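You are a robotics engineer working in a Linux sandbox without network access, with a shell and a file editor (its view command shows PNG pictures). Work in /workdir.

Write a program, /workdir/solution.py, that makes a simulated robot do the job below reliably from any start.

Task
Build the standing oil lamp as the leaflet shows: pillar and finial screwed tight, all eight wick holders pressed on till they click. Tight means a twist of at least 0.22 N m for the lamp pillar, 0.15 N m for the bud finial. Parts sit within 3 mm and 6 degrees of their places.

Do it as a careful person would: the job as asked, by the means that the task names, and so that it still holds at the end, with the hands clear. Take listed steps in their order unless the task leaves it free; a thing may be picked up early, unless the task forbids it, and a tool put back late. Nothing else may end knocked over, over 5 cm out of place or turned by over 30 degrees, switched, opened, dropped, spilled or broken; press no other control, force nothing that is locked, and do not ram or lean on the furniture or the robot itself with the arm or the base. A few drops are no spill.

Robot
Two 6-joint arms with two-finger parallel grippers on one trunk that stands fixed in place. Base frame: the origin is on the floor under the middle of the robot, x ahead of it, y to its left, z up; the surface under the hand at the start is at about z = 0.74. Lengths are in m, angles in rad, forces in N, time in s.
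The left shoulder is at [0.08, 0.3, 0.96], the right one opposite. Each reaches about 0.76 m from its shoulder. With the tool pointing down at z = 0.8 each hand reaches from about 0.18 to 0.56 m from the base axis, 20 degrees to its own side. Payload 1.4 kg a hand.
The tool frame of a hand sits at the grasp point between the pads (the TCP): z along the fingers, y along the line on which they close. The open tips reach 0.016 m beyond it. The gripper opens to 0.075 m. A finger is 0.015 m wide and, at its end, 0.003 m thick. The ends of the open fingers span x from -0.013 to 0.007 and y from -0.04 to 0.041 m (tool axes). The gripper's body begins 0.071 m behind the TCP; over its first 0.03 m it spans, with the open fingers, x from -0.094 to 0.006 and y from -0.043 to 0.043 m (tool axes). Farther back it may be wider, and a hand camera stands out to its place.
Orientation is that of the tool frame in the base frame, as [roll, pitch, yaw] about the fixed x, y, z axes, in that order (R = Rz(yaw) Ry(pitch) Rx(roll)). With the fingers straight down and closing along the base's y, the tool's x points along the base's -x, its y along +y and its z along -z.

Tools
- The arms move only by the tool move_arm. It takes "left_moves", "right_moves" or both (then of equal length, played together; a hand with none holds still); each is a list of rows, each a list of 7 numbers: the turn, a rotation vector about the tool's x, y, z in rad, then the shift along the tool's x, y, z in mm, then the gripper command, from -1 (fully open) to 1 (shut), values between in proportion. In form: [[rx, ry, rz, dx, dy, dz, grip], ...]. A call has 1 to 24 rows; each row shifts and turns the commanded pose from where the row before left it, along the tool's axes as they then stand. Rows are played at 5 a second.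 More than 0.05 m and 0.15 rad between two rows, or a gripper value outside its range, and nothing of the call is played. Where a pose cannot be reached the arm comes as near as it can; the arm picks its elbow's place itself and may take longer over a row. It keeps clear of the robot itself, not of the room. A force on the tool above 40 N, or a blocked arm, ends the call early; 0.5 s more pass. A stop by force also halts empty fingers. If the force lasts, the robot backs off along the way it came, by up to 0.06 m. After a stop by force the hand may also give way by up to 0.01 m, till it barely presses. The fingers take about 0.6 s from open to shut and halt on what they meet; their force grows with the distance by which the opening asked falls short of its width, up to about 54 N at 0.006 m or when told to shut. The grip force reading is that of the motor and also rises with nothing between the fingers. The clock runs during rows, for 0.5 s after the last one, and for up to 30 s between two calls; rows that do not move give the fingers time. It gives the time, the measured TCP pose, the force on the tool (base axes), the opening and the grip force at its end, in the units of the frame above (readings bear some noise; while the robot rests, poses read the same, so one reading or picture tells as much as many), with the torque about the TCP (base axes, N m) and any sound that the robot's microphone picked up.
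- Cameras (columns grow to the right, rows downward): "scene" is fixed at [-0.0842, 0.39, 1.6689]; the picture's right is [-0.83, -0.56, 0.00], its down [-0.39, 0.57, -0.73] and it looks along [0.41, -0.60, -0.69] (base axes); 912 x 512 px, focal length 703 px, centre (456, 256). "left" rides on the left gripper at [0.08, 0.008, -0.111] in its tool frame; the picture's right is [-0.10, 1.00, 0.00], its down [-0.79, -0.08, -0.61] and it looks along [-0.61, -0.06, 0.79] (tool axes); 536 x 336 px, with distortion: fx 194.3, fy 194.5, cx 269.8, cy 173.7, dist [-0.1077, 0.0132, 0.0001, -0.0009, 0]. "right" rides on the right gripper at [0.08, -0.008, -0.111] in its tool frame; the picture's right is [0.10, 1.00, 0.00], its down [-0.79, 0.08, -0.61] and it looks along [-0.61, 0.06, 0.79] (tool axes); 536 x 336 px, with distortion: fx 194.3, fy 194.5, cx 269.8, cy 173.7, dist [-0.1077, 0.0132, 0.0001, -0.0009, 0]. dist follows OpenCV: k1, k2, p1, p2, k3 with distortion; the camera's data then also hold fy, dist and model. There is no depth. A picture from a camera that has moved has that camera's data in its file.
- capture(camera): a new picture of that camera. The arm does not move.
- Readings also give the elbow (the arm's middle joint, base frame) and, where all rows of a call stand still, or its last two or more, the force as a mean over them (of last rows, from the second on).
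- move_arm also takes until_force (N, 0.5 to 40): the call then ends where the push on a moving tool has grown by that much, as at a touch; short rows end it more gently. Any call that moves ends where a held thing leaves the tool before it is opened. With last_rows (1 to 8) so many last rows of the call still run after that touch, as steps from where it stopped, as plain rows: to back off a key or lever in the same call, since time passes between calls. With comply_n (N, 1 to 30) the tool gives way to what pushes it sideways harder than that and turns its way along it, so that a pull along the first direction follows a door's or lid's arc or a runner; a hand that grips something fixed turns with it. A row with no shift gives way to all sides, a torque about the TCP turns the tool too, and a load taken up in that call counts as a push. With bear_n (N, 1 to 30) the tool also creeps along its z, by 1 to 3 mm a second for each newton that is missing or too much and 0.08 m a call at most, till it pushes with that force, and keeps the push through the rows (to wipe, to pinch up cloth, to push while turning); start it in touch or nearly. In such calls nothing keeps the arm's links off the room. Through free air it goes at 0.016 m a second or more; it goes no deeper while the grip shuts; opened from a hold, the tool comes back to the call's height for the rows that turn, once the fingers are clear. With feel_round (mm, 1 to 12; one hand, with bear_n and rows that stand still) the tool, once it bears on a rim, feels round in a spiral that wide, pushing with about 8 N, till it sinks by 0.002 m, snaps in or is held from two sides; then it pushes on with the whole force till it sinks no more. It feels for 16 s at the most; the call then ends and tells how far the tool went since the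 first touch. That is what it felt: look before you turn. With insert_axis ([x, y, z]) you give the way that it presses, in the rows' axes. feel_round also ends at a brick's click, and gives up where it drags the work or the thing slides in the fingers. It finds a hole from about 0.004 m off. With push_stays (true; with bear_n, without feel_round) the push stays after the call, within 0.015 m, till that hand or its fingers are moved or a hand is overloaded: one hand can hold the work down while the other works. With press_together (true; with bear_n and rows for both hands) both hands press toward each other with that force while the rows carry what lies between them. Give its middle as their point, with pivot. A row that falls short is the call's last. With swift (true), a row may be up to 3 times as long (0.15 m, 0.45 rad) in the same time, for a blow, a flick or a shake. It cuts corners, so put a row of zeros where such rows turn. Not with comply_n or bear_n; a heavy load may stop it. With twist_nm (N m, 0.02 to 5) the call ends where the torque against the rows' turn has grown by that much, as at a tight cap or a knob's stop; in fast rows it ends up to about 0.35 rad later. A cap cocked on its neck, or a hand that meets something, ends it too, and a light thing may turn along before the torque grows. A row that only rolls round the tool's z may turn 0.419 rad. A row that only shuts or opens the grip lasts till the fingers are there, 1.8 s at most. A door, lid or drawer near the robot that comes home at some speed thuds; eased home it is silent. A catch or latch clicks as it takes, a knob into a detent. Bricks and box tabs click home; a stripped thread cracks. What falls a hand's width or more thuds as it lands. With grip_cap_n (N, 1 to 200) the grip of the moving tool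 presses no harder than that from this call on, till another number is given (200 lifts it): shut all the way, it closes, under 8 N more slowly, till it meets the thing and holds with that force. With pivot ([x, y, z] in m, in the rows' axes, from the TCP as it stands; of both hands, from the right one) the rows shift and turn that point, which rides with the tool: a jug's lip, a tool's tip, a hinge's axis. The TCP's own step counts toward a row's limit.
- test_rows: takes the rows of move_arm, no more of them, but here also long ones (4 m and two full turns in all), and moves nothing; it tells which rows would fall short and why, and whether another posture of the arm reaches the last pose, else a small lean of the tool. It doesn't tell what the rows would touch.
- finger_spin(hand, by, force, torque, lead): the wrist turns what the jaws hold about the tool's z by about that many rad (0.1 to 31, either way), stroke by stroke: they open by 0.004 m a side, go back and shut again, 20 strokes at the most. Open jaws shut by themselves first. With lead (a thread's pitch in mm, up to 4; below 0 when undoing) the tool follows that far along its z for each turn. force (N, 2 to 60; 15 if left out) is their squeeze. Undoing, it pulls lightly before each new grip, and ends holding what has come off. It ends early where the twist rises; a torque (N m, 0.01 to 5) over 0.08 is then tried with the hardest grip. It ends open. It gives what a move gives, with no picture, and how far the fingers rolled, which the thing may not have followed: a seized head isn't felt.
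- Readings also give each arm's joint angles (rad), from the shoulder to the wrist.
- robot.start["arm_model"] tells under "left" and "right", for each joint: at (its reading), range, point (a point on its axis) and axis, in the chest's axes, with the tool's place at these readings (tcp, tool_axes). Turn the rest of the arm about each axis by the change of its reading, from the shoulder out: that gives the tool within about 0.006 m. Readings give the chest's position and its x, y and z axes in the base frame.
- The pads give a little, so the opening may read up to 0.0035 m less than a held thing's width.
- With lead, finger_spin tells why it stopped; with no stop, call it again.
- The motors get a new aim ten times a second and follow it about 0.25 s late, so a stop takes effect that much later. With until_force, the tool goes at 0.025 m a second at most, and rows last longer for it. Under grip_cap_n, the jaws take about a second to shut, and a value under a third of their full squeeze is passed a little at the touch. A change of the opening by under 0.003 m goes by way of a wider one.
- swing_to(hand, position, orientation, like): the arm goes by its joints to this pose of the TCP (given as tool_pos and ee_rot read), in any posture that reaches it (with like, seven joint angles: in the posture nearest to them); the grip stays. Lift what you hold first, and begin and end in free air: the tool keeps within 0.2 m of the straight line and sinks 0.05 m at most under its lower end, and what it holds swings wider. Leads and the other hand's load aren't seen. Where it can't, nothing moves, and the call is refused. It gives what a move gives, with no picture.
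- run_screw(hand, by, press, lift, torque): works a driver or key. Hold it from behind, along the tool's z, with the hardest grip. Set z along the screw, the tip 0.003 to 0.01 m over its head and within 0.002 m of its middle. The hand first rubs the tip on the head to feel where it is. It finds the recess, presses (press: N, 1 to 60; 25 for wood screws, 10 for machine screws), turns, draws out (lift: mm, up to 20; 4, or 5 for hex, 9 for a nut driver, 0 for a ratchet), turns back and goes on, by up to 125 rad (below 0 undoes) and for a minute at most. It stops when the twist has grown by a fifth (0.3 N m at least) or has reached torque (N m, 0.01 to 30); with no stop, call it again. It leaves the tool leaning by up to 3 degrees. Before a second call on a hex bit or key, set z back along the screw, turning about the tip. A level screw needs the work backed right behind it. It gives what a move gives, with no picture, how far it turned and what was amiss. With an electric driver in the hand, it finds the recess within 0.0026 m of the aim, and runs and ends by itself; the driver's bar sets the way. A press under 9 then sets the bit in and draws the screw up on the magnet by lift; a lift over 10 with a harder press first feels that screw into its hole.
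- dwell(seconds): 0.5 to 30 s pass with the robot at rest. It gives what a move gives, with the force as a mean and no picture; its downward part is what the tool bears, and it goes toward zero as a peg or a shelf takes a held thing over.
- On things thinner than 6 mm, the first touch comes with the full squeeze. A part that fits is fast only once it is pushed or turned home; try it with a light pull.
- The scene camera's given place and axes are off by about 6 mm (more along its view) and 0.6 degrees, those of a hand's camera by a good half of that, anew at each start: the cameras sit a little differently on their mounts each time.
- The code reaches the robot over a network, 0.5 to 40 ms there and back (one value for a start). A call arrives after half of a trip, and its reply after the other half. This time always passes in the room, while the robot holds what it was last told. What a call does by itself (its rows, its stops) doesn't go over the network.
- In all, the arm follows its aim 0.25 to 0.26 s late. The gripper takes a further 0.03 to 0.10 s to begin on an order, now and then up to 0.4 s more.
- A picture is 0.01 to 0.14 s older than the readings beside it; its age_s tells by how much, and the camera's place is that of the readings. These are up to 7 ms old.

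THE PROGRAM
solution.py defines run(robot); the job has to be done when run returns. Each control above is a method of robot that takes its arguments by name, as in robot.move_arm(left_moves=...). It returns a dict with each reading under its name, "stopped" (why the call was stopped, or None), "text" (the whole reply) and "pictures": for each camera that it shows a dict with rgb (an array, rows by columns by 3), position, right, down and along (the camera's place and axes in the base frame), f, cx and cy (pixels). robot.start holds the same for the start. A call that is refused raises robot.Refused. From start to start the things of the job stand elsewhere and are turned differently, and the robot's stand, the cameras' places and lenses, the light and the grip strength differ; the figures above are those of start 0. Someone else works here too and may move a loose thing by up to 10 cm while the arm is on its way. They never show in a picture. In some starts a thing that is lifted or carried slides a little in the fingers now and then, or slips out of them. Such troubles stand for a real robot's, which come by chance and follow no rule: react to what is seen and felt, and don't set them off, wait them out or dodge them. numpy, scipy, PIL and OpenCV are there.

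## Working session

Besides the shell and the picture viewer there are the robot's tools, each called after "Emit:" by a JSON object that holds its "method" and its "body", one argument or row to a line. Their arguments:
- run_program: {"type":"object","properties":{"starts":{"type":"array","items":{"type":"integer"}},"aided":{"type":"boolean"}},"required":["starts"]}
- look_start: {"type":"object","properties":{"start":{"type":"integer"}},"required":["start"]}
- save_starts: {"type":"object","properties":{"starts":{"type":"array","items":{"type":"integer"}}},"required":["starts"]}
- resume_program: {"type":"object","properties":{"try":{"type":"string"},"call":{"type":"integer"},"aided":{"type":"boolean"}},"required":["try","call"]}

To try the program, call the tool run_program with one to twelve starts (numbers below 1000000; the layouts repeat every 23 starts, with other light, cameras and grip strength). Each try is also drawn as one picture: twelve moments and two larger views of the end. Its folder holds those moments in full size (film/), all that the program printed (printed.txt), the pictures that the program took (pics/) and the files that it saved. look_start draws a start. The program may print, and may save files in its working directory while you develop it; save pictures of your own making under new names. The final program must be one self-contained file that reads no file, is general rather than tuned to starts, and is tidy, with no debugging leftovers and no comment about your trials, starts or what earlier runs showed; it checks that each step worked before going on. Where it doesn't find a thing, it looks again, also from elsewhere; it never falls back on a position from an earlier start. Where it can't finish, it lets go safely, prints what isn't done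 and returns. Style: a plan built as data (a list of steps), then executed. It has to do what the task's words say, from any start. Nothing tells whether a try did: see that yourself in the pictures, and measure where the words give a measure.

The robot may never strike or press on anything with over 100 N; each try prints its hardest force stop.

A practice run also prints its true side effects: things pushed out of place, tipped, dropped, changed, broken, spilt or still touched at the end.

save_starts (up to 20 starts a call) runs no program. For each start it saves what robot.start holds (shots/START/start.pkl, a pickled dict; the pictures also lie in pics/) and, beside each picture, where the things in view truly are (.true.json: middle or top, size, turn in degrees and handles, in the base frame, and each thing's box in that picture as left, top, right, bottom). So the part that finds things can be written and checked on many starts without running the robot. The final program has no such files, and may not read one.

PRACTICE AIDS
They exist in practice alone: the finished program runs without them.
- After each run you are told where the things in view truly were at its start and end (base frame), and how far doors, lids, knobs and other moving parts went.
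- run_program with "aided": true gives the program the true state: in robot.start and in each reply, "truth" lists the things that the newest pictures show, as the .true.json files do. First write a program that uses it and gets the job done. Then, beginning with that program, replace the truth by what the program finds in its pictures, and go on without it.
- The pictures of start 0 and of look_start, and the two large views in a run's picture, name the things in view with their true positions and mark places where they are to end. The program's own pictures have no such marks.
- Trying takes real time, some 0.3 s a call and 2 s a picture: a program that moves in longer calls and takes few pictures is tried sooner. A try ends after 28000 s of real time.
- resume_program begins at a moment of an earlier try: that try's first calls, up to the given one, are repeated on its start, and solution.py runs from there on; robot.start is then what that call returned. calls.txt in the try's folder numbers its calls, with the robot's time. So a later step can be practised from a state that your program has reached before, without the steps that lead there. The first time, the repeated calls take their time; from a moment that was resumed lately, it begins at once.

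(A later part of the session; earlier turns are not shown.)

```bash
cd /workdir && wc -l src/*.py && cat src/i_build.py
```

```text
   475 src/a_base.py
   166 src/b_shapes.py
   108 src/c_room.py
   219 src/d_hand.py
   126 src/e_bench.py
   195 src/f_find.py
   145 src/g_plan.py
   220 src/h_scene.py
   554 src/i_build.py
  2208 total
from h_scene import *
import contextlib


# ---------------------------------------------------------------- taking parts up and putting them down

HOVER, PICK_ROOM, RELEASE_ROOM = 0.03, 0.01, 0.007


class Move:
    """The best way for a hand to take a thing to a place, given the costs of the grasps here and there."""

    def __init__(self, hand, thing, grasps, here, there, place, turn_cost=0.0, final=False):
        spins = np.arange(len(Grasps.SPINS))
        total = here[:, :, None] + there[:, None] + (turn_cost + 0.0 * spins)[spins - spins[:, None]]
        kind, first, last = np.unravel_index(total.argmin(), total.shape)
        self.hand, self.thing, self.cost, self.final = hand, thing, total.min(), final
        self.opening, self.width = grasps.width + PICK_ROOM, grasps.widths[kind]
        self.grasp = turns(2, Grasps.SPINS[first]) @ grasps.kinds[kind]
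        turn = turns(2, Grasps.SPINS[last]) @ grasps.leans[kind] @ turns(2, -Grasps.SPINS[first])
        self.end = None if place is None else place @ turn


class Goal:
    """A place on the lamp, with the costs of the grasps there for each hand that reaches it."""

    def __init__(self, grasps, place, costs, turn_cost):
        self.grasps, self.place, self.costs, self.turn_cost = grasps, place, costs, turn_cost

    def move(self, hand, thing, here):
        return Move(hand, thing, self.grasps, here, self.costs[hand], self.place, self.turn_cost, final=True)


class Handling(Scene):
    """Picking and placing on the table."""

    def pick_costs(self, hand, thing, grasps, frame=None, least=MM):
        """How awkward each grasp is for taking up a thing. Grasps like those that have failed cost more."""
        frame = thing.frame if frame is None else frame
        space, tools = self.space(hand, grasps.width + PICK_ROOM, [thing]), grasps.tools(frame)
        cost = space.cost(tools, (0, HOVER), apply(frame, thing.shape.cloud), least) + grasps.cost[:, None]
        for failure in hand.failures:
            cost += 5 * np.exp(-np.sum(((tools - failure) / (0.6, 0.6, 0.6, 0.03)) ** 2, (-2, -1)))
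        return cost + 2 * behind_trunk((raised(tools, HOVER) @ hand.model.mount)[..., :3, 3], frame[:3, 3])

    def free_spots(self, thing, hands):
        """Places on the table with room round them for a thing, the handiest for some hands first."""
        spots = np.column_stack(grid(np.arange(0.24, 0.6, 0.02), np.arange(-0.6, 0.61, 0.02), [TABLE_Z]))
        gaps = [length((spots - other.position)[:, :2]) - other.shape.radius for other in self.others(thing)]
        room = np.min([self.bench.open_top(spots), -inset(self.bench.board, Bench.BOARD, spots) + 0.02, *gaps], 0)
        room -= thing.shape.radius
        reach = np.max([abs(length((spots - hand.model.base)[:, :2]) - 0.36) for hand in hands], 0)
        cost, found = reach - 1.5 * np.minimum(room, 0.08) + 0.05 * length(spots - thing.position), []
        for k in np.argsort(cost):
            if room[k] > 0.02 and all(length(spots[k] - other) > 0.05 for other in found):
                found.append(spots[k])
        return [pose(spot) for spot in found[:10]]

    def relays(self, hand, thing, grasps, here, goal):
        """Moves that stand a thing on a free spot, from which it can go on to a goal."""
        space = self.space(hand, grasps.width + RELEASE_ROOM, [thing])
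        for spot in self.free_spots(thing, [hand, *goal.costs]) if np.isfinite(here.min()) else ():
            there = space.cost(grasps.tools(spot, True), (0, HOVER)) + grasps.lean_cost[:, None]
            move = Move(hand, thing, grasps, here, there + 2, spot)
            if np.isfinite(move.cost):
                move.cost += min(goal.move(then, thing, self.pick_costs(then, thing, goal.grasps, spot)).cost
                                 for then in goal.costs)
            yield move
            if move.cost < here.min() + 8:
                break

    def next_move(self, things, hands, goal):
        """The easiest move for one of some things: to the goal, to a free spot, or just out of a tight spot."""
        grasps = {thing: Grasps(thing.shape, thing.frame) for thing in things}
        picks = [(hand, thing, self.pick_costs(hand, thing, grasps[thing])) for hand in hands for thing in things]
        moves = [goal.move(hand, thing, here) for hand, thing, here in picks if thing.upright and hand in goal.costs]
        if not any(move.cost < 8 for move in moves):
            for hand, thing, here in sorted(picks, key=lambda pick: pick[2].min())[:3]:
                moves += self.relays(hand, thing, grasps[thing], here, goal)
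        if not any(move.cost < 16 for move in moves):
            for hand, thing, _ in picks:
                here = self.pick_costs(hand, thing, grasps[thing], least=-4 * MM)
                there = np.full(here.shape, 14.0 if thing.rest is None else 24.0)
                moves.append(Move(hand, thing, grasps[thing], here, there, None))
        return min(moves, key=lambda move: (move.cost, length(move.thing.position - move.hand.model.base)))

    def grip(self, hand, tool, width):
        """Go down to a pose from just above it, and shut the fingers on something of this width."""
        hand.settle(raised(tool, 0.8 * HOVER), 1.5 * MM)
        height = hand.lower(tool, 0.0, spots=[-2 * MM])
        if hand.resting and height > 3.5 * MM:
            raise Trouble("the fingers met something")
        tolerance = 1.0 * MM if width < 0.01 else 1.5 * MM
        if not hand.resting and length(hand.miss(tool)[3:]) > tolerance:
            hand.settle(tool, tolerance)
        hand.shut(width)

    def pick(self, move):
        """Take up a thing. The grasp counts as a failure till the thing is lifted."""
        hand, thing = move.hand, move.thing
        hand.failures.append(thing.frame @ move.grasp)
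        thing.rest = shifted(thing.frame, -self.bench.floor(thing.middle))
        hand.open_to(move.opening)
        self.travel(hand, raised(thing.frame @ move.grasp, HOVER))
        view = self.look(hand)
        least = 0.15 if thing.shape is PILLAR else 0.28
        if not behind_trunk(view.eye, thing.position) and self.fit_loose(thing, [view], 0.7 * MM, 0.7 * MM) < least:
            raise Trouble(f"the {thing.shape.name} is not where it was")
        tool = thing.frame @ move.grasp
        self.grip(hand, tool, move.width)
        off = inverse(hand.tool) @ tool
        thing.in_hand = pose(off[:3, 3] * (1, 0, 1), rot(rotvec(off) * (0, 1, 0))) @ inverse(move.grasp)
        self.loose.remove(thing)
        hand.load, self.surveyed = thing, False
        hand.go(raised(tool, HOVER))
        self.fit_held(hand, self.look(hand))
        hand.failures.pop()

    def approach(self, hand, frame):
        """Bring the held part as near to a pose as there is free air, where a slide in the fingers does no harm."""
        self.travel(hand, self.space(hand).way_out(frame @ inverse(hand.load.in_hand))[-1])

    def release(self, hand):
        hand.relax()
        hand.open_to(hand.gap + MM + RELEASE_ROOM)

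    def put_down(self, hand, end):
        thing = hand.load
        self.approach(hand, raised(end, HOVER))
        self.fit_held(hand, self.look(hand))
        tool = end @ inverse(thing.in_hand)
        self.travel(hand, raised(tool, HOVER))
        hand.settle(raised(tool, 0.8 * HOVER), 2 * MM)
        height = hand.lower(tool, 6 * MM, spots=[0.0], beyond=0.01)
        frame = hand.tool @ thing.in_hand
        self.release(hand)
        if frame[2, 2] > 0.8:
            frame = pose(self.bench.floor(frame[:3, 3]), rot(UP * heading(frame[:, 0])))
        thing.frame = frame
        self.loose.append(thing)
        hand.go(raised(hand.tool, HOVER))
        if height > 6 * MM:
            raise Trouble(f"the {thing.shape.name} came down on something")

    def set_aside(self, hand):
        """Put the held part down on a free spot, as it stood or lay before, so that it is easy to take up again."""
        thing = hand.load
        grasps = Grasps(thing.shape, thing.rest)
        ends = np.vstack([spot @ turns(2, Grasps.SPINS) @ thing.rest for spot in self.free_spots(thing, [hand])])
        costs = self.space(hand, hand.gap + RELEASE_ROOM).cost(ends @ inverse(thing.in_hand), (4 * MM, HOVER))
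        self.put_down(hand, min(ends[np.argsort(costs)[:8]], key=lambda end: np.min(
            self.pick_costs(hand, thing, grasps, end) + grasps.lean_cost[:, None])))

    def choose(self, shape, goal):
        """The next move for a part of this shape, after a close look at that part."""
        things = [thing for thing in self.loose if thing.shape is shape]
        if not things:
            raise Trouble(f"no {shape.name} is to be seen")
        for tolerance in (4, 8, 100):
            rough = self.next_move(things, self.hands, goal)
            self.inspect(rough.hand, rough.thing)
            move = self.next_move([rough.thing], [rough.hand], goal)
            if move.cost < rough.cost + tolerance:
                return move
        raise Trouble(f"the {shape.name} cannot be grasped")

    def fetch(self, shape, goal):
        """Take up a part of this shape so that it can go to a goal, by way of a free spot if need be."""
        for _ in range(6):
            move = self.choose(shape, goal)
            self.pick(move)
            if move.final:
                return move
            if move.end is None:
                self.set_aside(move.hand)
            else:
                self.put_down(move.hand, move.end)
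                if not move.thing.upright:
                    self.survey()
        raise Trouble(f"the {shape.name} cannot be brought within reach")


# ---------------------------------------------------------------- building the lamp

def runs(space, tools, cost):
    """For each grasp, through how many further spins it can be turned clockwise."""
    q = space.model.postures(tools)[0]
    step = (cost < 6) & np.roll(cost < 6, 1, 1) & (abs(q - np.roll(q, 1, 1)).max(-1) < 35 * DEG)
    return np.cumprod([np.roll(step, k, 1) for k in range(15)], 0).sum(0)


def interpolate(place, places, rows):
    return np.array([np.interp(place, places, column) for column in np.transpose(rows)])


class Builder(Handling):
    """The steps of the plan."""

    # ASTRAY: so far from the rod's axis, a part that sinks has slid off the tip
    PITCH, OVER_TIP, ASTRAY = 1.25 * MM, 0.014, 0.01
    # away from the arm's base, where the joints' friction takes up most of the way, and across
    RUBS = np.array([(0, 2, 0), (0, -4, 0), (-5, 1, 0), (-2, 2, 0), (7, -1, 0), (3, -2, 0), (0, 0, 0)]) * MM

    def goal(self, shape, place, lift, turn_cost=0.0, turning=False):
        """Rate the grasps for bringing a part down by a lift to a place on the lamp, in sight of the hand's camera."""
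        grasps, costs, above = Grasps(shape), {}, place[:3, 3] + lift * UP
        tools, screen = grasps.tools(place), np.vstack([part.points for part in self.lamp])
        for hand in self.hands:
            space, cost = self.space(hand, grasps.width + RELEASE_ROOM), np.full(tools.shape[:2], np.inf)
            cost[grasps.firm] = space.cost(tools[grasps.firm], (0, lift / 2, lift))
            cost += (np.maximum(grasps.tilts[:, None] - 38 * DEG, 0) / (8 * DEG)) ** 2
            if turning:
                cost += 1.5 * np.maximum(6 - runs(space, tools, cost), 0)
            eyes = (raised(tools, lift) @ hand.model.mount)[..., None, :3, 3]
            cost += 2 * np.any(segment_distance(screen[screen[:, 2] > above[2]], above, eyes) < 0.009, -1)
            if np.isfinite(cost.min()):
                costs[hand] = cost
        return Goal(grasps, place, costs, turn_cost)

    def join(self, part, frame):
        part.frame, part.in_hand = frame, None
        self.lamp.append(part)
        self.unused.remove(part.shape)

    def look_at_lamp(self, hand):
        view = self.look(hand)
        view.held = self.fit_held(hand, view) if hand.load else 0.0
        if self.fit_lamp([view], held=[hand.load] if hand.load else []) < 0.2:
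            raise Trouble("the lamp is not where it was")
        hand.offset = view.offset
        view.tool, view.camera = view.offset @ view.tool, view.offset @ view.camera
        return view

    def find_foot(self):
        self.survey()
        foot = next((thing for thing in self.loose if thing.shape is FOOT), None)
        if not foot:
            raise Trouble("the foot is not to be seen")
        self.inspect(self.nearest(foot.position), foot)
        self.loose.remove(foot)
        self.join(foot, pose(self.bench.floor(foot.position)))

    def seat(self, height, yaw):
        return pose(self.lamp[0].position + height * UP, rot(UP * yaw))

    def pecks(self, hand, place, rim, rubs=(), first_aside=0.0):
        """Lower the held part over a rod or pin, again and again, each time where its hole is then likeliest to be.

        place is a function, since the part's place may shift with each look at the lamp; the tip of the rod is rim
        above it. Each time the tool's pose for that place is given out, with the height at which the hand ended.
        """
        part, offsets = hand.load, grid_of(8 * MM, 0.5 * MM)
        belief = np.exp(-0.5 * length(offsets / (3 * MM, 1.2 * MM, 1)) ** 2)
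        belief += 0.03 * np.exp(-length(offsets) / (4 * MM))
        catches = length(offsets - offsets[:, None]) < 1.3 * MM
        self.approach(hand, raised(place(), rim + self.OVER_TIP))
        self.look_at_lamp(hand)
        self.travel(hand, raised(place() @ inverse(part.in_hand), rim + self.OVER_TIP))
        first = view = self.look_at_lamp(hand)
        axes = rot(UP * heading(part.position - view.eye))
        for k in range(10):
            if k % 3 == 1 or (k and part.shape is HOLDER):
                view = self.look_at_lamp(hand)
            if view.held < first.held - 0.25 and part.shape is not HOLDER:
                raise Trouble(f"the {part.shape.name} has turned in the fingers")
            aim = place() @ inverse(part.in_hand)
            aside = first_aside * aim[:3, 1] * (k == 0)
            tool = shifted(aim, axes @ offsets[np.argmax(catches @ belief)] + aside)
            hand.settle(raised(tool, rim + 0.01))
            height, tried = hand.lower(tool, rim + 3 * MM, spots=[rim, 0.0], beyond=6 * MM), [hand.tool]
            for rub in rubs if height > rim - 8 * MM and not aside.any() else ():
                hand.press(6, rot(UP * heading(part.position - hand.model.base)) @ rub)
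                tried.append(hand.tool)
                if length(hand.miss(aim)[3:5]) > self.ASTRAY:
                    break
                if hand.above(tool) < height - 2.5 * MM:
                    tool = shifted(tool, hand.miss(tool)[3:] * (-1, -1, 0))
                    height = hand.lower(tool, np.inf, spots=[0.0], beyond=6 * MM)
                    break
            if length(hand.miss(shifted(aim, aside))[3:5]) < self.ASTRAY:
                yield tool, height
            else:
                hand.go(raised(hand.tool, rim + self.OVER_TIP - hand.above(tool)))
            spots = (np.array(tried) - aim)[:, :3, 3] @ axes * (1, 1, 0)
            belief[length(offsets - spots[:, None]).min(0) < 1.3 * MM] *= 0.15
            hand.go(raised(tool, max(height, rim) + self.OVER_TIP))
        raise Trouble(f"the {part.shape.name} does not go on")

    def bring(self, shape, height, turning=False):
        """Take up a part for the rod. Returns the hand, a function for the part's place, and the rod's tip above it."""
        rod = self.part(PILLAR if PILLAR not in self.unused else FOOT)
        rim = rod.position[2] + rod.shape.height - TABLE_Z - height
        aligned = shape is THREE_DISH
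        turn_cost = np.where(np.arange(len(Grasps.SPINS)) % 2 * aligned, np.inf, 0.0)
        reference = self.part(FIVE_DISH if aligned else FOOT)
        goal = self.goal(shape, self.seat(height, reference.yaw), rim + self.OVER_TIP, turn_cost, turning)
        if not goal.costs:
            raise Trouble("no hand reaches the lamp")
        move = self.fetch(shape, goal)
        yaw = heading(move.end[:, 0]) - reference.yaw
        return move.hand, lambda: self.seat(height, yaw + reference.yaw), rim

    def slide_on(self, shape, height):
        """Slide a part down the rod till it rests on the one below."""
        if shape not in self.unused:
            return
        hand, place, rim = self.bring(shape, height)
        for tool, ended in self.pecks(hand, place, rim, self.RUBS):
            for force in (8, 12):
                if 5 * MM < ended < rim - 8 * MM:
                    hand.press(force)
                    ended = hand.lower(tool, np.inf, spots=[0.0], beyond=6 * MM)
            if ended < 5 * MM:
                return self.leave_on(hand, place())

    def start_thread(self, shape, height):
        """Set a part on the rod's thread, at this height, and turn it a little way in."""
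        hand, place, rim = self.bring(shape, height, turning=True)
        touches = [-np.inf]
        for tool, _ in self.pecks(hand, place, rim, self.RUBS, first_aside=7 * MM):
            touches.append(hand.read[2, 3])
            if touches[-1] < max(touches) - 2.3 * MM:
                break
        part, tool = hand.load, raised(hand.tool, -1.5 * MM)
        axis = (tool @ part.in_hand)[:3, 3]
        arc = np.array([turn_about(axis, -UP * angle) @ tool for angle in np.arange(1, 13) * 7.5 * DEG])
        free = self.space(hand, hand.gap).room_at(arc) > 2 * MM
        hand.go(*arc[:np.cumprod(free).sum()])
        self.leave_on(hand, place())

    def leave_on(self, hand, frame):
        """Let go of the held part on the lamp, back off, and see that it sits there."""
        part = hand.load
        self.release(hand)
        self.join(part, frame)
        self.doubted = part
        self.check_seat(hand, part)
        self.doubted = None

    def check_seat(self, hand, part):
        def sits(views):
            seen = Thing(part.shape, part.frame)
            share = fit([seen], views, (0, 0, 0), (0, 0, 3 * MM), self.others(part))
            return share > UNSEEN + 0.01 and abs(seen.position[2] - part.position[2]) < 2.5 * MM

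        hand.go(*self.space(hand).way_out(hand.tool)[1:])
        if not sits([self.look_at_lamp(hand)]):
            views = self.examine(hand, part.middle, part.shape.radius)
            self.fit_lamp(views)
            if not sits(views):
                raise Trouble(f"the {part.shape.name} is not seen in its place")

    def press_holder(self, shape, number):
        """Press a holder on a free pin of a dish, the furthest that a hand can serve."""
        dish = self.part(shape)
        for _ in range(4):
            taken = [part.position for part in self.on_dish(dish)]
            if len(taken) > number:
                return
            pins = [pin for pin in shape.pins if length(apply(dish.frame, pin) - taken).min() > 0.01]
            base = self.nearest(dish.position).model.base
            pins.sort(key=lambda pin: -length(apply(dish.frame, pin) - base))
            for pin in pins:
                goal = self.goal(HOLDER, pose(apply(dish.frame, pin)), 0.01 + self.OVER_TIP)
                if any(cost.min() < 5 for cost in goal.costs.values()):
                    return self.press_on(self.fetch(HOLDER, goal), dish, pin)
            away = wrap(heading(base - dish.position) - heading(apply(dish.frame, pins[-1]) - dish.position))
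            self.turn_dish(dish, np.sign(away) * 48 * DEG)
        raise Trouble("no hand reaches the pin")

    def press_on(self, move, dish, pin):
        hand = move.hand

        def place():
            return pose(apply(dish.frame, pin), move.end[:3, :3])

        for _ in self.pecks(hand, place, 6 * MM):
            for force in (9, 12, 15):
                hand.press(force)
                if hand.clicked:
                    return self.leave_on(hand, place())

    def turn_dish(self, dish, angle):
        """Turn a dish on the rod by one of its holders."""
        grasps, group, found = Grasps(HOLDER), self.on_dish(dish), []
        turn = turn_about(dish.position, UP * angle)
        for hand in self.hands:
            space = self.space(hand, grasps.width + PICK_ROOM, group)
            for holder in group[1:]:
                tools = grasps.tools(holder.frame)
                cost = self.pick_costs(hand, holder, grasps) + space.cost(turn @ tools, (0, HOVER))
                cost[~grasps.firm] = np.inf
                found.append((cost.min(), hand, holder, inverse(holder.frame) @ tools.reshape(-1, 4, 4)[cost.argmin()]))
        cost, hand, holder, grasp = min(found, key=lambda entry: entry[0], default=(np.inf,) * 4)
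        if not np.isfinite(cost):
            raise Trouble(f"the {dish.shape.name} cannot be turned")
        goal = dish.yaw + angle
        hand.open_to(grasps.width + PICK_ROOM)
        self.travel(hand, raised(holder.frame @ grasp, HOVER))
        self.look_at_lamp(hand)
        self.grip(hand, holder.frame @ grasp, grasps.width)
        angle, tool = wrap(goal - dish.yaw), hand.tool
        arc = [turn_about(dish.position, UP * part) for part in np.linspace(0, angle, int(abs(angle) / 0.1) + 2)[1:]]
        hand.go(*(turn @ tool for turn in arc))
        for part in group:
            part.frame = arc[-1] @ part.frame
        self.release(hand)
        hand.go(raised(hand.tool, HOVER))
        self.look_at_lamp(hand)

    def beak_offset(self):
        """How far the upper dish must turn to have a beak over one of the lower dish."""
        upper, lower = self.part(THREE_DISH), self.part(FIVE_DISH)
        middle = (upper.position + lower.position) / 2
        self.fit_lamp(self.examine(self.nearest(middle), middle, FIVE_DISH.radius))
        return wrap(lower.yaw - upper.yaw, 24 * DEG)

    def align_dishes(self):
        """Play in the arm and on the rod takes up a part of each turn. How much is learnt from what is left over."""
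        play, way = 3.5 * DEG, 0.0
        for tolerance in np.linspace(2.5, 4, 8) * DEG:
            offset = self.beak_offset()
            if abs(offset) < tolerance:
                return
            play, way = np.clip(play + 0.5 * offset * way, 0, 9 * DEG), np.sign(offset)
            self.turn_dish(self.part(THREE_DISH), offset + way * play)
        raise Trouble("the beaks are not in line")

    def stroke(self, part, grip, height):
        """The hand, the grasp and the angle of the best stroke for screwing a part down to a height."""
        grasps, found = Grasps(part.shape, grip=grip), []
        tools = grasps.tools(pose(part.position))[grasps.firm]
        for hand in self.hands:
            space = self.space(hand, grasps.width + RELEASE_ROOM, [part])
            cost = space.cost(tools, (TABLE_Z + height - part.position[2], 3 * MM), part.points)
            count = runs(space, tools, cost)
            for kind, spin in np.argwhere(count > 0):
                for steps in range(1, count[kind, spin] + 1):
                    worst = cost[kind, spin - np.arange(steps + 1)].max()
                    found.append((worst + 0.6 * grasps.cost[kind] + 20 / steps, hand, tools[kind, spin], steps))
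        if not found:
            raise Trouble(f"the {part.shape.name} cannot be turned")
        _, hand, tool, steps = min(found, key=lambda entry: entry[0])
        return hand, shifted(tool, -part.position), steps * Grasps.SPINS[1]

    def screw_on(self, shape, height, thread, grip, torque):
        """Screw a part on, stroke by stroke, till the twist exceeds that of an empty stroke by the torque."""
        if shape in self.unused:
            self.start_thread(shape, height + thread)
        part = self.part(shape)
        hand, grasp, span = self.stroke(part, grip, height)
        angles, leads, idle = np.arange(0, span + DEG, 12 * DEG), [], []

        def tool(angle):
            return shifted(turns(2, -angle) @ grasp, part.position)

        def swing(*stops):
            hand.go(*map(tool, stops), leads=[interpolate(angle, angles, leads) for angle in stops])

        hand.open_to(grip[1] + RELEASE_ROOM)
        self.travel(hand, tool(0))
        self.look_at_lamp(hand)
        hand.settle(tool(0))
        for angle in angles:
            hand.go(tool(angle))
            hand.learn(tool(angle))
            leads.append(hand.lead.copy())
            idle.append(hand.twist)
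        angle, idle, twists = span, ndimage.median_filter(idle, 5), [0.0]
        for _ in range(int(8 * 2 * np.pi / span)):
            swing(*np.linspace(angle, 0, int(angle / 0.14) + 2)[1:])
            self.look_at_lamp(hand)
            hand.settle(tool(0), MM)
            leads[:] = np.array(leads) + np.outer(np.exp(-angles / 0.5), hand.lead - leads[0])
            hand.shut(grip[1])
            angle, snug, twists = 0.0, min(twists[-2:]) > 0.6 * torque, [0.0, 0.0]
            while angle < span - DEG and min(twists[-2:]) < torque:
                left = part.position[2] - TABLE_Z - height
                pace = 4 if snug or twists[-1] > 0.5 * torque else 48 if left > 0.6 * self.PITCH else 16
                step = min(pace * DEG, span - angle)
                part.frame = raised(part.frame, -min(self.PITCH * step / (2 * np.pi), left))
                swing(*np.linspace(angle, angle + step, int(step / 0.14) + 2)[1:])
                angle += step
                twists.append(hand.twist - np.interp(angle, angles, idle))
            self.release(hand)
            if min(twists[-2:]) >= torque:
                part.frame = self.seat(height, part.yaw)
                return self.check_seat(hand, part)
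        raise Trouble(f"the {shape.name} does not come tight")

    def park_hands(self):
        for hand in self.hands:
            self.park(hand)

    def let_go(self):
        """Put whatever is held on the table, and take the hands out of the way."""
        for hand in self.hands:
            if hand.load:
                bottom = (hand.tool @ hand.load.in_hand)[:3, 3]
                tops = [part.points[:, 2].max() for part in self.lamp if length((part.position - bottom)[:2]) < 0.01]
                if max(tops, default=0.0) > bottom[2]:
                    hand.go(raised(hand.tool, max(tops) - bottom[2] + self.OVER_TIP))
                self.set_aside(hand)
            elif hand.grip > 0:
                with contextlib.suppress(Trouble):
                    hand.open_to(hand.gap + PICK_ROOM)
        self.park_hands()


# ---------------------------------------------------------------- the plan

MARGIN, ATTEMPTS = 1.5, 7
PLAN = [
    ("find the foot", Builder.find_foot),
    ("slide the drip plate on", Builder.slide_on, DRIP_PLATE, 0.032),
    ("slide the knop on", Builder.slide_on, KNOP, 0.056),
    ("slide the ribbed ring on", Builder.slide_on, RING, 0.086),
    ("screw the pillar tight", Builder.screw_on, PILLAR, 0.104, 5 * MM, (0.0386, 0.0344), 0.22 * MARGIN),
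    ("slide the five-beaked dish on", Builder.slide_on, FIVE_DISH, 0.144),
    *[(f"press holder {k} on the five-beaked dish", Builder.press_holder, FIVE_DISH, k) for k in range(1, 6)],
    ("slide the baluster on", Builder.slide_on, BALUSTER, 0.168),
    ("slide the three-beaked dish on", Builder.slide_on, THREE_DISH, 0.2),
    *[(f"press holder {k} on the three-beaked dish", Builder.press_holder, THREE_DISH, k) for k in range(1, 4)],
    ("bring the beaks in line", Builder.align_dishes),
    ("screw the finial tight", Builder.screw_on, FINIAL, 0.222, 6 * MM, (0.024, 0.026), 0.15 * MARGIN),
    ("take the hands away", Builder.park_hands),
]


def carry_out(builder, name, action, *arguments):
    """Do one step. After trouble, clear the hands and look at everything afresh before the next attempt."""
    for attempt in range(ATTEMPTS):
        try:
            if attempt:
                builder.let_go()
                builder.survey()
            action(builder, *arguments)
            return True
        except Exception as trouble:
            print(f"Trouble in the step '{name}': {trouble}")
    return False


def run(robot):
    builder = Builder(robot)
    for number, step in enumerate(PLAN):
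        if not carry_out(builder, *step):
            try:
                builder.let_go()
            except Exception as trouble:
                print(f"The hands could not be cleared: {trouble}")
            print("Not done:", "; ".join(name for name, *_ in PLAN[number:]))
            return
    print("The lamp is built.")
```

```bash
cd /workdir && cat src/d_hand.py src/g_plan.py
```

```text
from c_room import *


# ---------------------------------------------------------------- moving a hand

class Trouble(Exception):
    """A step did not go as meant."""


class Hand:
    """One arm, moved by true poses of its tool.

    Slack and offset are what the last picture added to the arm's model. The aim runs ahead of the tool by the lead,
    against sag, and the command runs ahead of the aim by each joint's drag, against friction. The robot does not
    tell its command, so that is reckoned from the rows, and checked by where free moves end.
    """

    OPEN = 0.075
    # for each joint: how far friction holds it back, at least and for each N m it bears, and how far it yields to a N m
    LAG = np.array([0.05, 0.15, 0.06, 0.36, 0.3, 0.36]) * DEG
    LOADED_LAG = np.array([0.0, 0.019, 0.0, 0.68, 0.6, 0.0]) * DEG
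    YIELD = np.array([0.13, 0.13, 0.15, 1.0, 1.2, 1.2]) * DEG
    TOUCH = 2.5

    def __init__(self, robot, side):
        self.robot, self.side, self.reply = robot, side, robot.start
        self.model = ArmModel(robot.start, side)
        self.command, self.grip = self.model.read(robot.start), -1.0
        self.lead, self.slack, self.offset = np.zeros(6), np.zeros(6), np.eye(4)
        self.aim, self.drag, self.checks = self.command, np.zeros(6), 0
        self.load, self.hold, self.failures, self.clicked, self.resting = None, 0.0, [], False, False

    @property
    def read(self):
        return self.model.read(self.reply)

    @property
    def q(self):
        return self.model.solve(self.read)[0]

    @property
    def tool(self):
        return self.offset @ self.model.correction(self.q, self.slack) @ self.read

    @property
    def gap(self):
        return self.reply[self.side + "_finger_gap"]

    @property
    def borne(self):
        return self.reply[self.side + "_wrist_force"][2]

    @property
    def twist(self):
        return self.reply[self.side + "_wrist_torque"][2]

    def as_read(self, tool):
        """The pose that the arm reads when its tool truly stands at this one."""
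        q = self.model.postures(tool)[0]
        for _ in range(2):
            read = inverse(self.offset @ self.model.correction(q, self.slack)) @ tool
            q = self.model.solve(read)[0]
        return read

    def rows_to(self, aim, step=0.04):
        """Rows for a straight line to a pose as read, as far as it can be reached, rounded as the robot takes them."""
        start, rows = self.aim, []
        change = inverse(start) @ aim
        count = int(max(length(change[:3, 3]) / step, length(rotvec(change)) / 0.12)) + 1
        for k in range(1, count + 1):
            before, self.aim = self.aim, between(start, aim, k / count)
            q = self.model.solve(np.array([before, self.aim]))[0]
            lag = np.maximum(self.LAG, self.LOADED_LAG * abs(self.model.torques(q[1])))
            self.drag = np.clip(self.drag + 10 * (q[1] - q[0]), -lag, lag)
            change = inverse(self.command) @ self.model.forward(self.model.within(q[1] + self.drag, 0.3 * DEG))[0]
            turn, shift = np.round(rotvec(change) / DEG, 2) * DEG, np.round(change[:3, 3] / MM, 1)
            self.command = self.command @ pose(shift * MM, rot(turn))
            rows.append([*turn.tolist(), *shift.tolist(), self.grip])
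        return rows

    def still(self, count):
        return [[0.0] * 6 + [self.grip]] * count

    def send(self, rows):
        self.reply = self.robot.move_arm(**{self.side + "_moves": rows})
        self.clicked |= "snap" in str(self.reply.get("heard"))

    def rest(self):
        """Wait till the arm has come to rest."""
        for _ in range(8):
            before = self.read
            self.send(self.still(1))
            if length(self.read[:3, 3] - before[:3, 3]) < 0.5 * MM:
                break

    def play(self, rows):
        """Play rows. It is trouble if they are cut short, or if the load has left the fingers."""
        for first in range(0, len(rows), 24):
            try:
                self.send(rows[first:first + 24])
                cause = self.reply["stopped"] or next((key for key in self.reply if "out of reach" in key), None)
            except self.robot.Refused as refusal:
                cause = str(refusal)
            if cause:
                self.rest()
                self.aim = self.command = self.read
                self.lead[:] = self.drag[:] = self.checks = 0
            if self.load and self.gap < 0.5 * self.hold:
                name, self.load = self.load.shape.name, None
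                raise Trouble(f"the {name} slipped out of the fingers")
            if cause:
                raise Trouble(cause)

    def go(self, *tools, leads=None):
        """Go through true poses, in straight lines, with the present lead or with one for each pose.

        An arm that is nearly straight takes longer to come to rest.
        """
        rows = []
        for tool, lead in zip(tools, leads or [self.lead] * len(tools)):
            read, self.lead = self.as_read(tool), lead.copy()
            rows += self.rows_to(pose(read[:3, 3] + lead[3:], rot(lead[:3]) @ read[:3, :3]), 0.012)
        self.play(rows and rows + self.still(5 if self.model.solve(self.aim)[0][2] < 52 * DEG else 1))

    def travel(self, space, tool):
        """Go to a true pose: straight out into free air, round what is in the way, and straight in."""
        leaving, entering = space.way_out(self.tool), space.way_out(tool)[::-1]
        way = space.route(*self.model.postures(np.array([leaving[-1], entering[0]]))[0])
        if way is None:
            raise Trouble("no free way")
        self.go(*leaving[1:])
        self.lead, self.slack, self.offset, rows = np.zeros(6), np.zeros(6), np.eye(4), []
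        for first, last, room in zip(way[0], way[0][1:], way[1]):
            for q in space.line(first, last, float(np.clip(2 * room, 0.015, 0.06)))[1:]:
                rows += self.rows_to(self.model.forward(q)[0])
            rows += self.still(1)
        self.play(rows)
        if not self.load and self.model.margin(self.q) > 15 * DEG and length((self.read - self.aim)[:3, 3]) < 0.012:
            self.checks = min(self.checks + 1, 9)
            self.command = shifted(self.command, (self.read - self.aim)[:3, 3] / (self.checks + 1))
        if len(entering) > 1:
            self.settle(entering[0], 2 * MM)
            self.go(*entering[1:])

    def miss(self, tool):
        now = self.tool
        return np.r_[rotvec(tool @ inverse(now)), tool[:3, 3] - now[:3, 3]]

    def above(self, tool):
        return self.tool[2, 3] - tool[2, 3]

    def learn(self, tool):
        """Lead the aim by what the soft joints fall short of this pose."""
        miss = self.miss(tool)
        self.lead += 0.6 * np.r_[miss[:3] * (abs(miss[:3]) > 0.6 * DEG), miss[3:]]
        self.lead = np.clip(self.lead, *np.outer((-1, 1), np.repeat((4 * DEG, 0.02), 3)))

    def settle(self, tool, tolerance=0.8 * MM):
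        for _ in range(7):
            self.go(tool)
            miss = self.miss(tool)
            if length(miss[3:] * (1, 1, 0.5)) < tolerance and length(miss[:3]) < 1.2 * DEG:
                break
            self.learn(tool)

    def press(self, force, shift=0.0):
        """From where the hand stands, push straight down with a force, and rub sideways by a shift."""
        q = self.q
        tool, points, axes = self.model.chain(q)
        torques = -force * np.cross(axes, tool[:3, 3] - points)[:, 2]
        self.play(self.rows_to(shifted(self.model.forward(q + self.YIELD * torques)[0], shift), 4 * MM) + self.still(1))

    def lower(self, tool, free, spots=(), beyond=0.0):
        """Go straight down to a pose, or a little beyond it, till something bears the hand or a click is heard.

        Heights count from the pose. Under the height free, what is held may be guided by a rod; near the heights
        in spots a touch is likely. Returns the height at which the hand ends.
        """
        height, forces, touches, self.clicked, self.resting = self.above(tool), [], [], False, False
        for _ in range(80):
            if height <= -beyond or self.clicked or self.resting:
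                break
            nearest = min((abs(height - spot) for spot in spots), default=1.0)
            height = max(height - np.clip(0.5 * nearest - MM, 1.5 * MM, 5 * MM), -beyond)
            self.go(raised(tool, height))
            forces.append(self.borne)
            idle = np.median(forces[:3])
            if self.borne > idle + self.TOUCH or self.above(tool) > height + 6 * MM:
                self.press(idle + 2 * self.TOUCH)
                height = self.above(tool)
                stalled = sum(abs(height - touch) < 0.7 * MM for touch in touches) >= 2
                self.resting = stalled or self.borne > idle + self.TOUCH
                touches.append(height)
            elif height >= free:
                self.learn(raised(tool, height))
        return self.above(tool)

    def relax(self):
        """Stop pushing on what the hand touches."""
        self.go(self.tool)

    def open_to(self, gap):
        grip, self.load = float(np.clip(1 - 2 * gap / self.OPEN, -1, 1)), None
        if grip != self.grip:
            self.grip = grip
            self.play(self.still(2))

    def shut(self, width):
        """Shut the fingers on something of this width."""
        opening, self.grip = self.gap, 1.0
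        self.play(self.still(3))
        self.hold = self.gap
        if abs(self.gap + MM - width) > 2.7 * MM:
            self.open_to(opening)
            raise Trouble("the fingers did not close on the part")

    def picture(self):
        self.rest()
        return View(self.robot.capture(camera=self.side)["pictures"][self.side], self.model, self.reply)
from f_find import *
from scipy.sparse.csgraph import dijkstra


# ---------------------------------------------------------------- choosing grasps and ways

class Space:
    """What one arm can do among given obstacles, with a given opening and load."""

    FREE = 0.02

    def __init__(self, model, points, gap, load=None):
        self.model, self.points, self.gap, self.load = model, points, gap, load

    def room(self, q):
        room = np.where(self.model.margin(q) > DEG, own_clearance(self.model, q, self.gap), -1.0)
        free = room > -0.01
        room[free] = np.minimum(room[free], clearance(self.model, q[free], self.gap, self.points, self.load))
        return room

    def room_at(self, tools):
        q, margin = self.model.postures(tools)
        return np.where(margin > DEG, self.room(q), -1.0)

    def cost(self, tools, lifts, close=np.zeros((0, 3)), least=MM):
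        """How awkward tool poses are, with the lifts from them; inf where they cannot be done.

        The hand keeps at least least from the obstacles. The points in close are known better and need less room.
        An arm that is nearly straight moves by jerks; one that reaches far across comes close to the other arm.
        """
        flat = tools.reshape(-1, 4, 4)
        postures = [self.model.postures(raised(flat, lift)) for lift in lifts]
        margin = np.min([margin for _, margin in postures], 0)
        cost = np.where(margin > 1.5 * DEG, 3 * np.exp(-np.maximum(margin, 0) / (6 * DEG)), np.inf)
        bearing, _, elbow = postures[0][0].T[:3]
        cost += 12 * np.exp((self.model.ELBOW_BEND - elbow) / (8 * DEG)) + (np.maximum(bearing / DEG - 62, 0) / 6) ** 2
        checks = [(lambda q: own_clearance(self.model, q, self.gap), 2 * MM, 2 * MM, 2 * MM),
                  (lambda q: clearance(self.model, q, self.gap, close), 0.3 * MM, 0.3 * MM, 1.5 * MM),
                  (lambda q: clearance(self.model, q, self.gap, self.points), least, MM, 4 * MM)]
        for check, needed, tight, scale in checks:
            room = np.full(len(flat), np.inf)
            for q, _ in postures:
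                alive = np.isfinite(cost) & (room > needed)
                room[alive] = np.minimum(room[alive], check(q[alive]))
            cost += np.where(room > needed, 4 * np.exp((tight - np.maximum(room, needed)) / scale), np.inf)
        return cost.reshape(tools.shape[:-2])

    def way_out(self, tool):
        """Poses on a way from this one into free air, in a few straight legs."""
        way, distances = [tool], np.arange(0, 0.16, 0.008)
        while len(way) < 4 and self.room_at(way[-1][None])[0] < self.FREE:
            tool, ends = way[-1], []
            back, inward = -tool[:3, 2], unit((self.model.base - tool[:3, 3]) * (1, 1, 0))
            for direction in (UP + back, UP, back, UP + inward, 0.3 * UP + inward, UP - inward):
                for swing in (0, 3, 7):
                    line = np.array([shifted(turn_about(tool[:3, 3], np.cross(UP, inward) * swing * distance) @ tool,
                                             unit(direction) * distance) for distance in distances])
                    room = self.room_at(line)
                    worst = np.minimum.accumulate(np.minimum(room, 0.005))
                    strain = 0.012 * np.exp(-np.maximum(self.model.postures(line)[1], 0) / (6 * DEG))
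                    worth = np.minimum(room, self.FREE + 0.002) + 6 * (worst - worst[0]) - strain
                    worth -= (0.04 + 0.01 * swing) * distances
                    ends.append((worth.max(), worth.argmax(), line[worth.argmax()]))
                    if worth.max() > self.FREE - 0.003:
                        break
            _, steps, end = max(ends, key=lambda end: end[0])
            if not steps:
                break
            way.append(end)
        return way

    def line(self, first, last, step):
        """Postures between two, so that no corner of the hand goes further than a step."""
        corners = apply_each(self.model.forward(np.linspace(first, last, 4))[0], hand_corners(self.gap))
        return np.linspace(first, last, int(length(np.diff(corners, axis=0)).sum(0).max() / step) + 2)

    def route(self, start, goal):
        """The postures at the corners of a free way, and the least room on it. None if there is no way."""
        tools = self.model.tools(np.linspace(start, goal, 5))[0]
        index, inward, up = grid(range(5), (-0.12, -0.05, 0, 0.05, 0.12, 0.2, 0.3), (0, 0.04, 0.09, 0.15, 0.24))
        shifts = unit((self.model.base - tools[index, :3, 3]) * (1, 1, 0)) * inward[:, None] + np.outer(up, UP)
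        vias = self.model.within(self.model.postures(shifted(tools[index], shifts))[0], 4 * DEG)
        vias, ends = vias[self.model.margin(vias) > 3 * DEG], np.array([start, goal])
        room = self.room(np.vstack([ends, vias]))
        for wanted in (self.FREE - 0.003, 0.009, 0.004):
            usable = np.r_[True, True, room[2:] > wanted + 0.003]
            nodes, needs = np.vstack([ends, vias])[usable], np.minimum(room[usable] - 0.001, wanted)
            places = self.model.forward(nodes)[0][:, :3, 3]
            costs = length(places[:, None] - places) + 0.05 * length(nodes[:, None] - nodes) + 0.03
            checked = {}
            while len(checked) < 400:
                total, before = dijkstra(costs, indices=0, return_predecessors=True)
                if not np.isfinite(total[1]):
                    break
                path = [1]
                while path[0]:
                    path.insert(0, before[path[0]])
                for a, b in zip(path, path[1:]):
                    if (a, b) not in checked:
                        checked[a, b] = self.room(self.line(nodes[a], nodes[b], 0.012)).min()
                    if checked[a, b] < min(needs[a], needs[b]):
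                        costs[a, b] = costs[b, a] = np.inf
                        break
                else:
                    return nodes[path], [checked[edge] for edge in zip(path, path[1:])]
        return None


class Grasps:
    """The ways to hold a part: tool poses in its frame, by kind (rows) and by turn about its axis (columns)."""

    SPINS = np.arange(0, 360, 12) * DEG
    WICK_HEIGHT, WICK_WIDTH = 0.029, 0.005

    def __init__(self, shape, rest=np.eye(4), grip=None):
        height, self.width = grip or (shape.grip_height, shape.grip_width)
        upright, lying = rest[2, 2] > 0.9, np.arccos(np.clip(rest[2, 2], -1, 1))
        if upright:
            heights = (height, 0.09, 0.112) if shape is PILLAR and not grip else (height,)
            higher = [*np.linspace(heights[-1], shape.grip_top, 3), *[self.WICK_HEIGHT] * (shape is HOLDER)]
            firm = grid(heights, np.arange(-25, 81 if grip or shape is PILLAR else 51, 5), [0.009], [0.0])
            stretched = grid(higher, np.arange(51, 63), [0.009], [0.0])
            cramped = grid([height + 0.001], np.arange(-20, 41, 10), [0.009], (-0.003, 0.003))
            level, tilt, depth, aside = np.hstack([firm, stretched, cramped])
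            self.firm = np.arange(len(tilt)) < len(firm[0])
            self.cost = ((tilt - 20) / 40) ** 2 + 20 * (level - height) + 3 * ~self.firm
            self.cost += 180 * np.maximum(level - heights[-1], 0) + 2 * (level == self.WICK_HEIGHT)
        else:
            height, self.width = (0.021, 0.0236) if shape is PILLAR else (min(height, shape.height / 2), self.width)
            level, tilt, depth, aside = grid((height, height + 0.003), np.arange(-180, 180, 5),
                                             (0.009, 0.012, 0.0145), [0.0])
            self.firm, self.cost = np.zeros(len(tilt), bool), 200 * (depth - 0.009) + 2 * (level > height)
        self.widths = np.where((level == self.WICK_HEIGHT) & (shape is HOLDER), self.WICK_WIDTH, self.width)
        self.tilts, kinds = tilt * DEG, tool_turns(0 * tilt, tilt * DEG)
        self.kinds = shifted(kinds, np.c_[aside, 0 * aside, level] - kinds[:, :3, 2] * depth[:, None])
        lean = (tilt - np.clip(tilt, -25, 45)) * DEG * (not upright)
        lowest = (np.c_[abs(np.sin(lean)), -np.cos(lean)] @ shape.profile.T).max(1) * (not upright)
        self.leans = shifted(turns(1, lean), np.outer(lowest, UP))
        tips_at, gained = np.arctan2(shape.base_radius, 0.4 * min(shape.height, 0.07)), (lying - abs(lean)) / DEG
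        in_stages = np.where((lying > 100 * DEG) & (gained > 54), 3.2 + np.maximum(80 - gained, 0) / 15, np.inf)
        self.lean_cost = np.where(abs(lean) < 0.8 * tips_at, 5 * (lean / tips_at) ** 2, in_stages)

    def tools(self, frame, leaning=False):
        """Tool poses on a part at a pose. Leaning, a part that lay is set down as upright as one move gets it."""
        return frame @ turns(2, self.SPINS) @ (self.leans @ self.kinds if leaning else self.kinds)[:, None]
```

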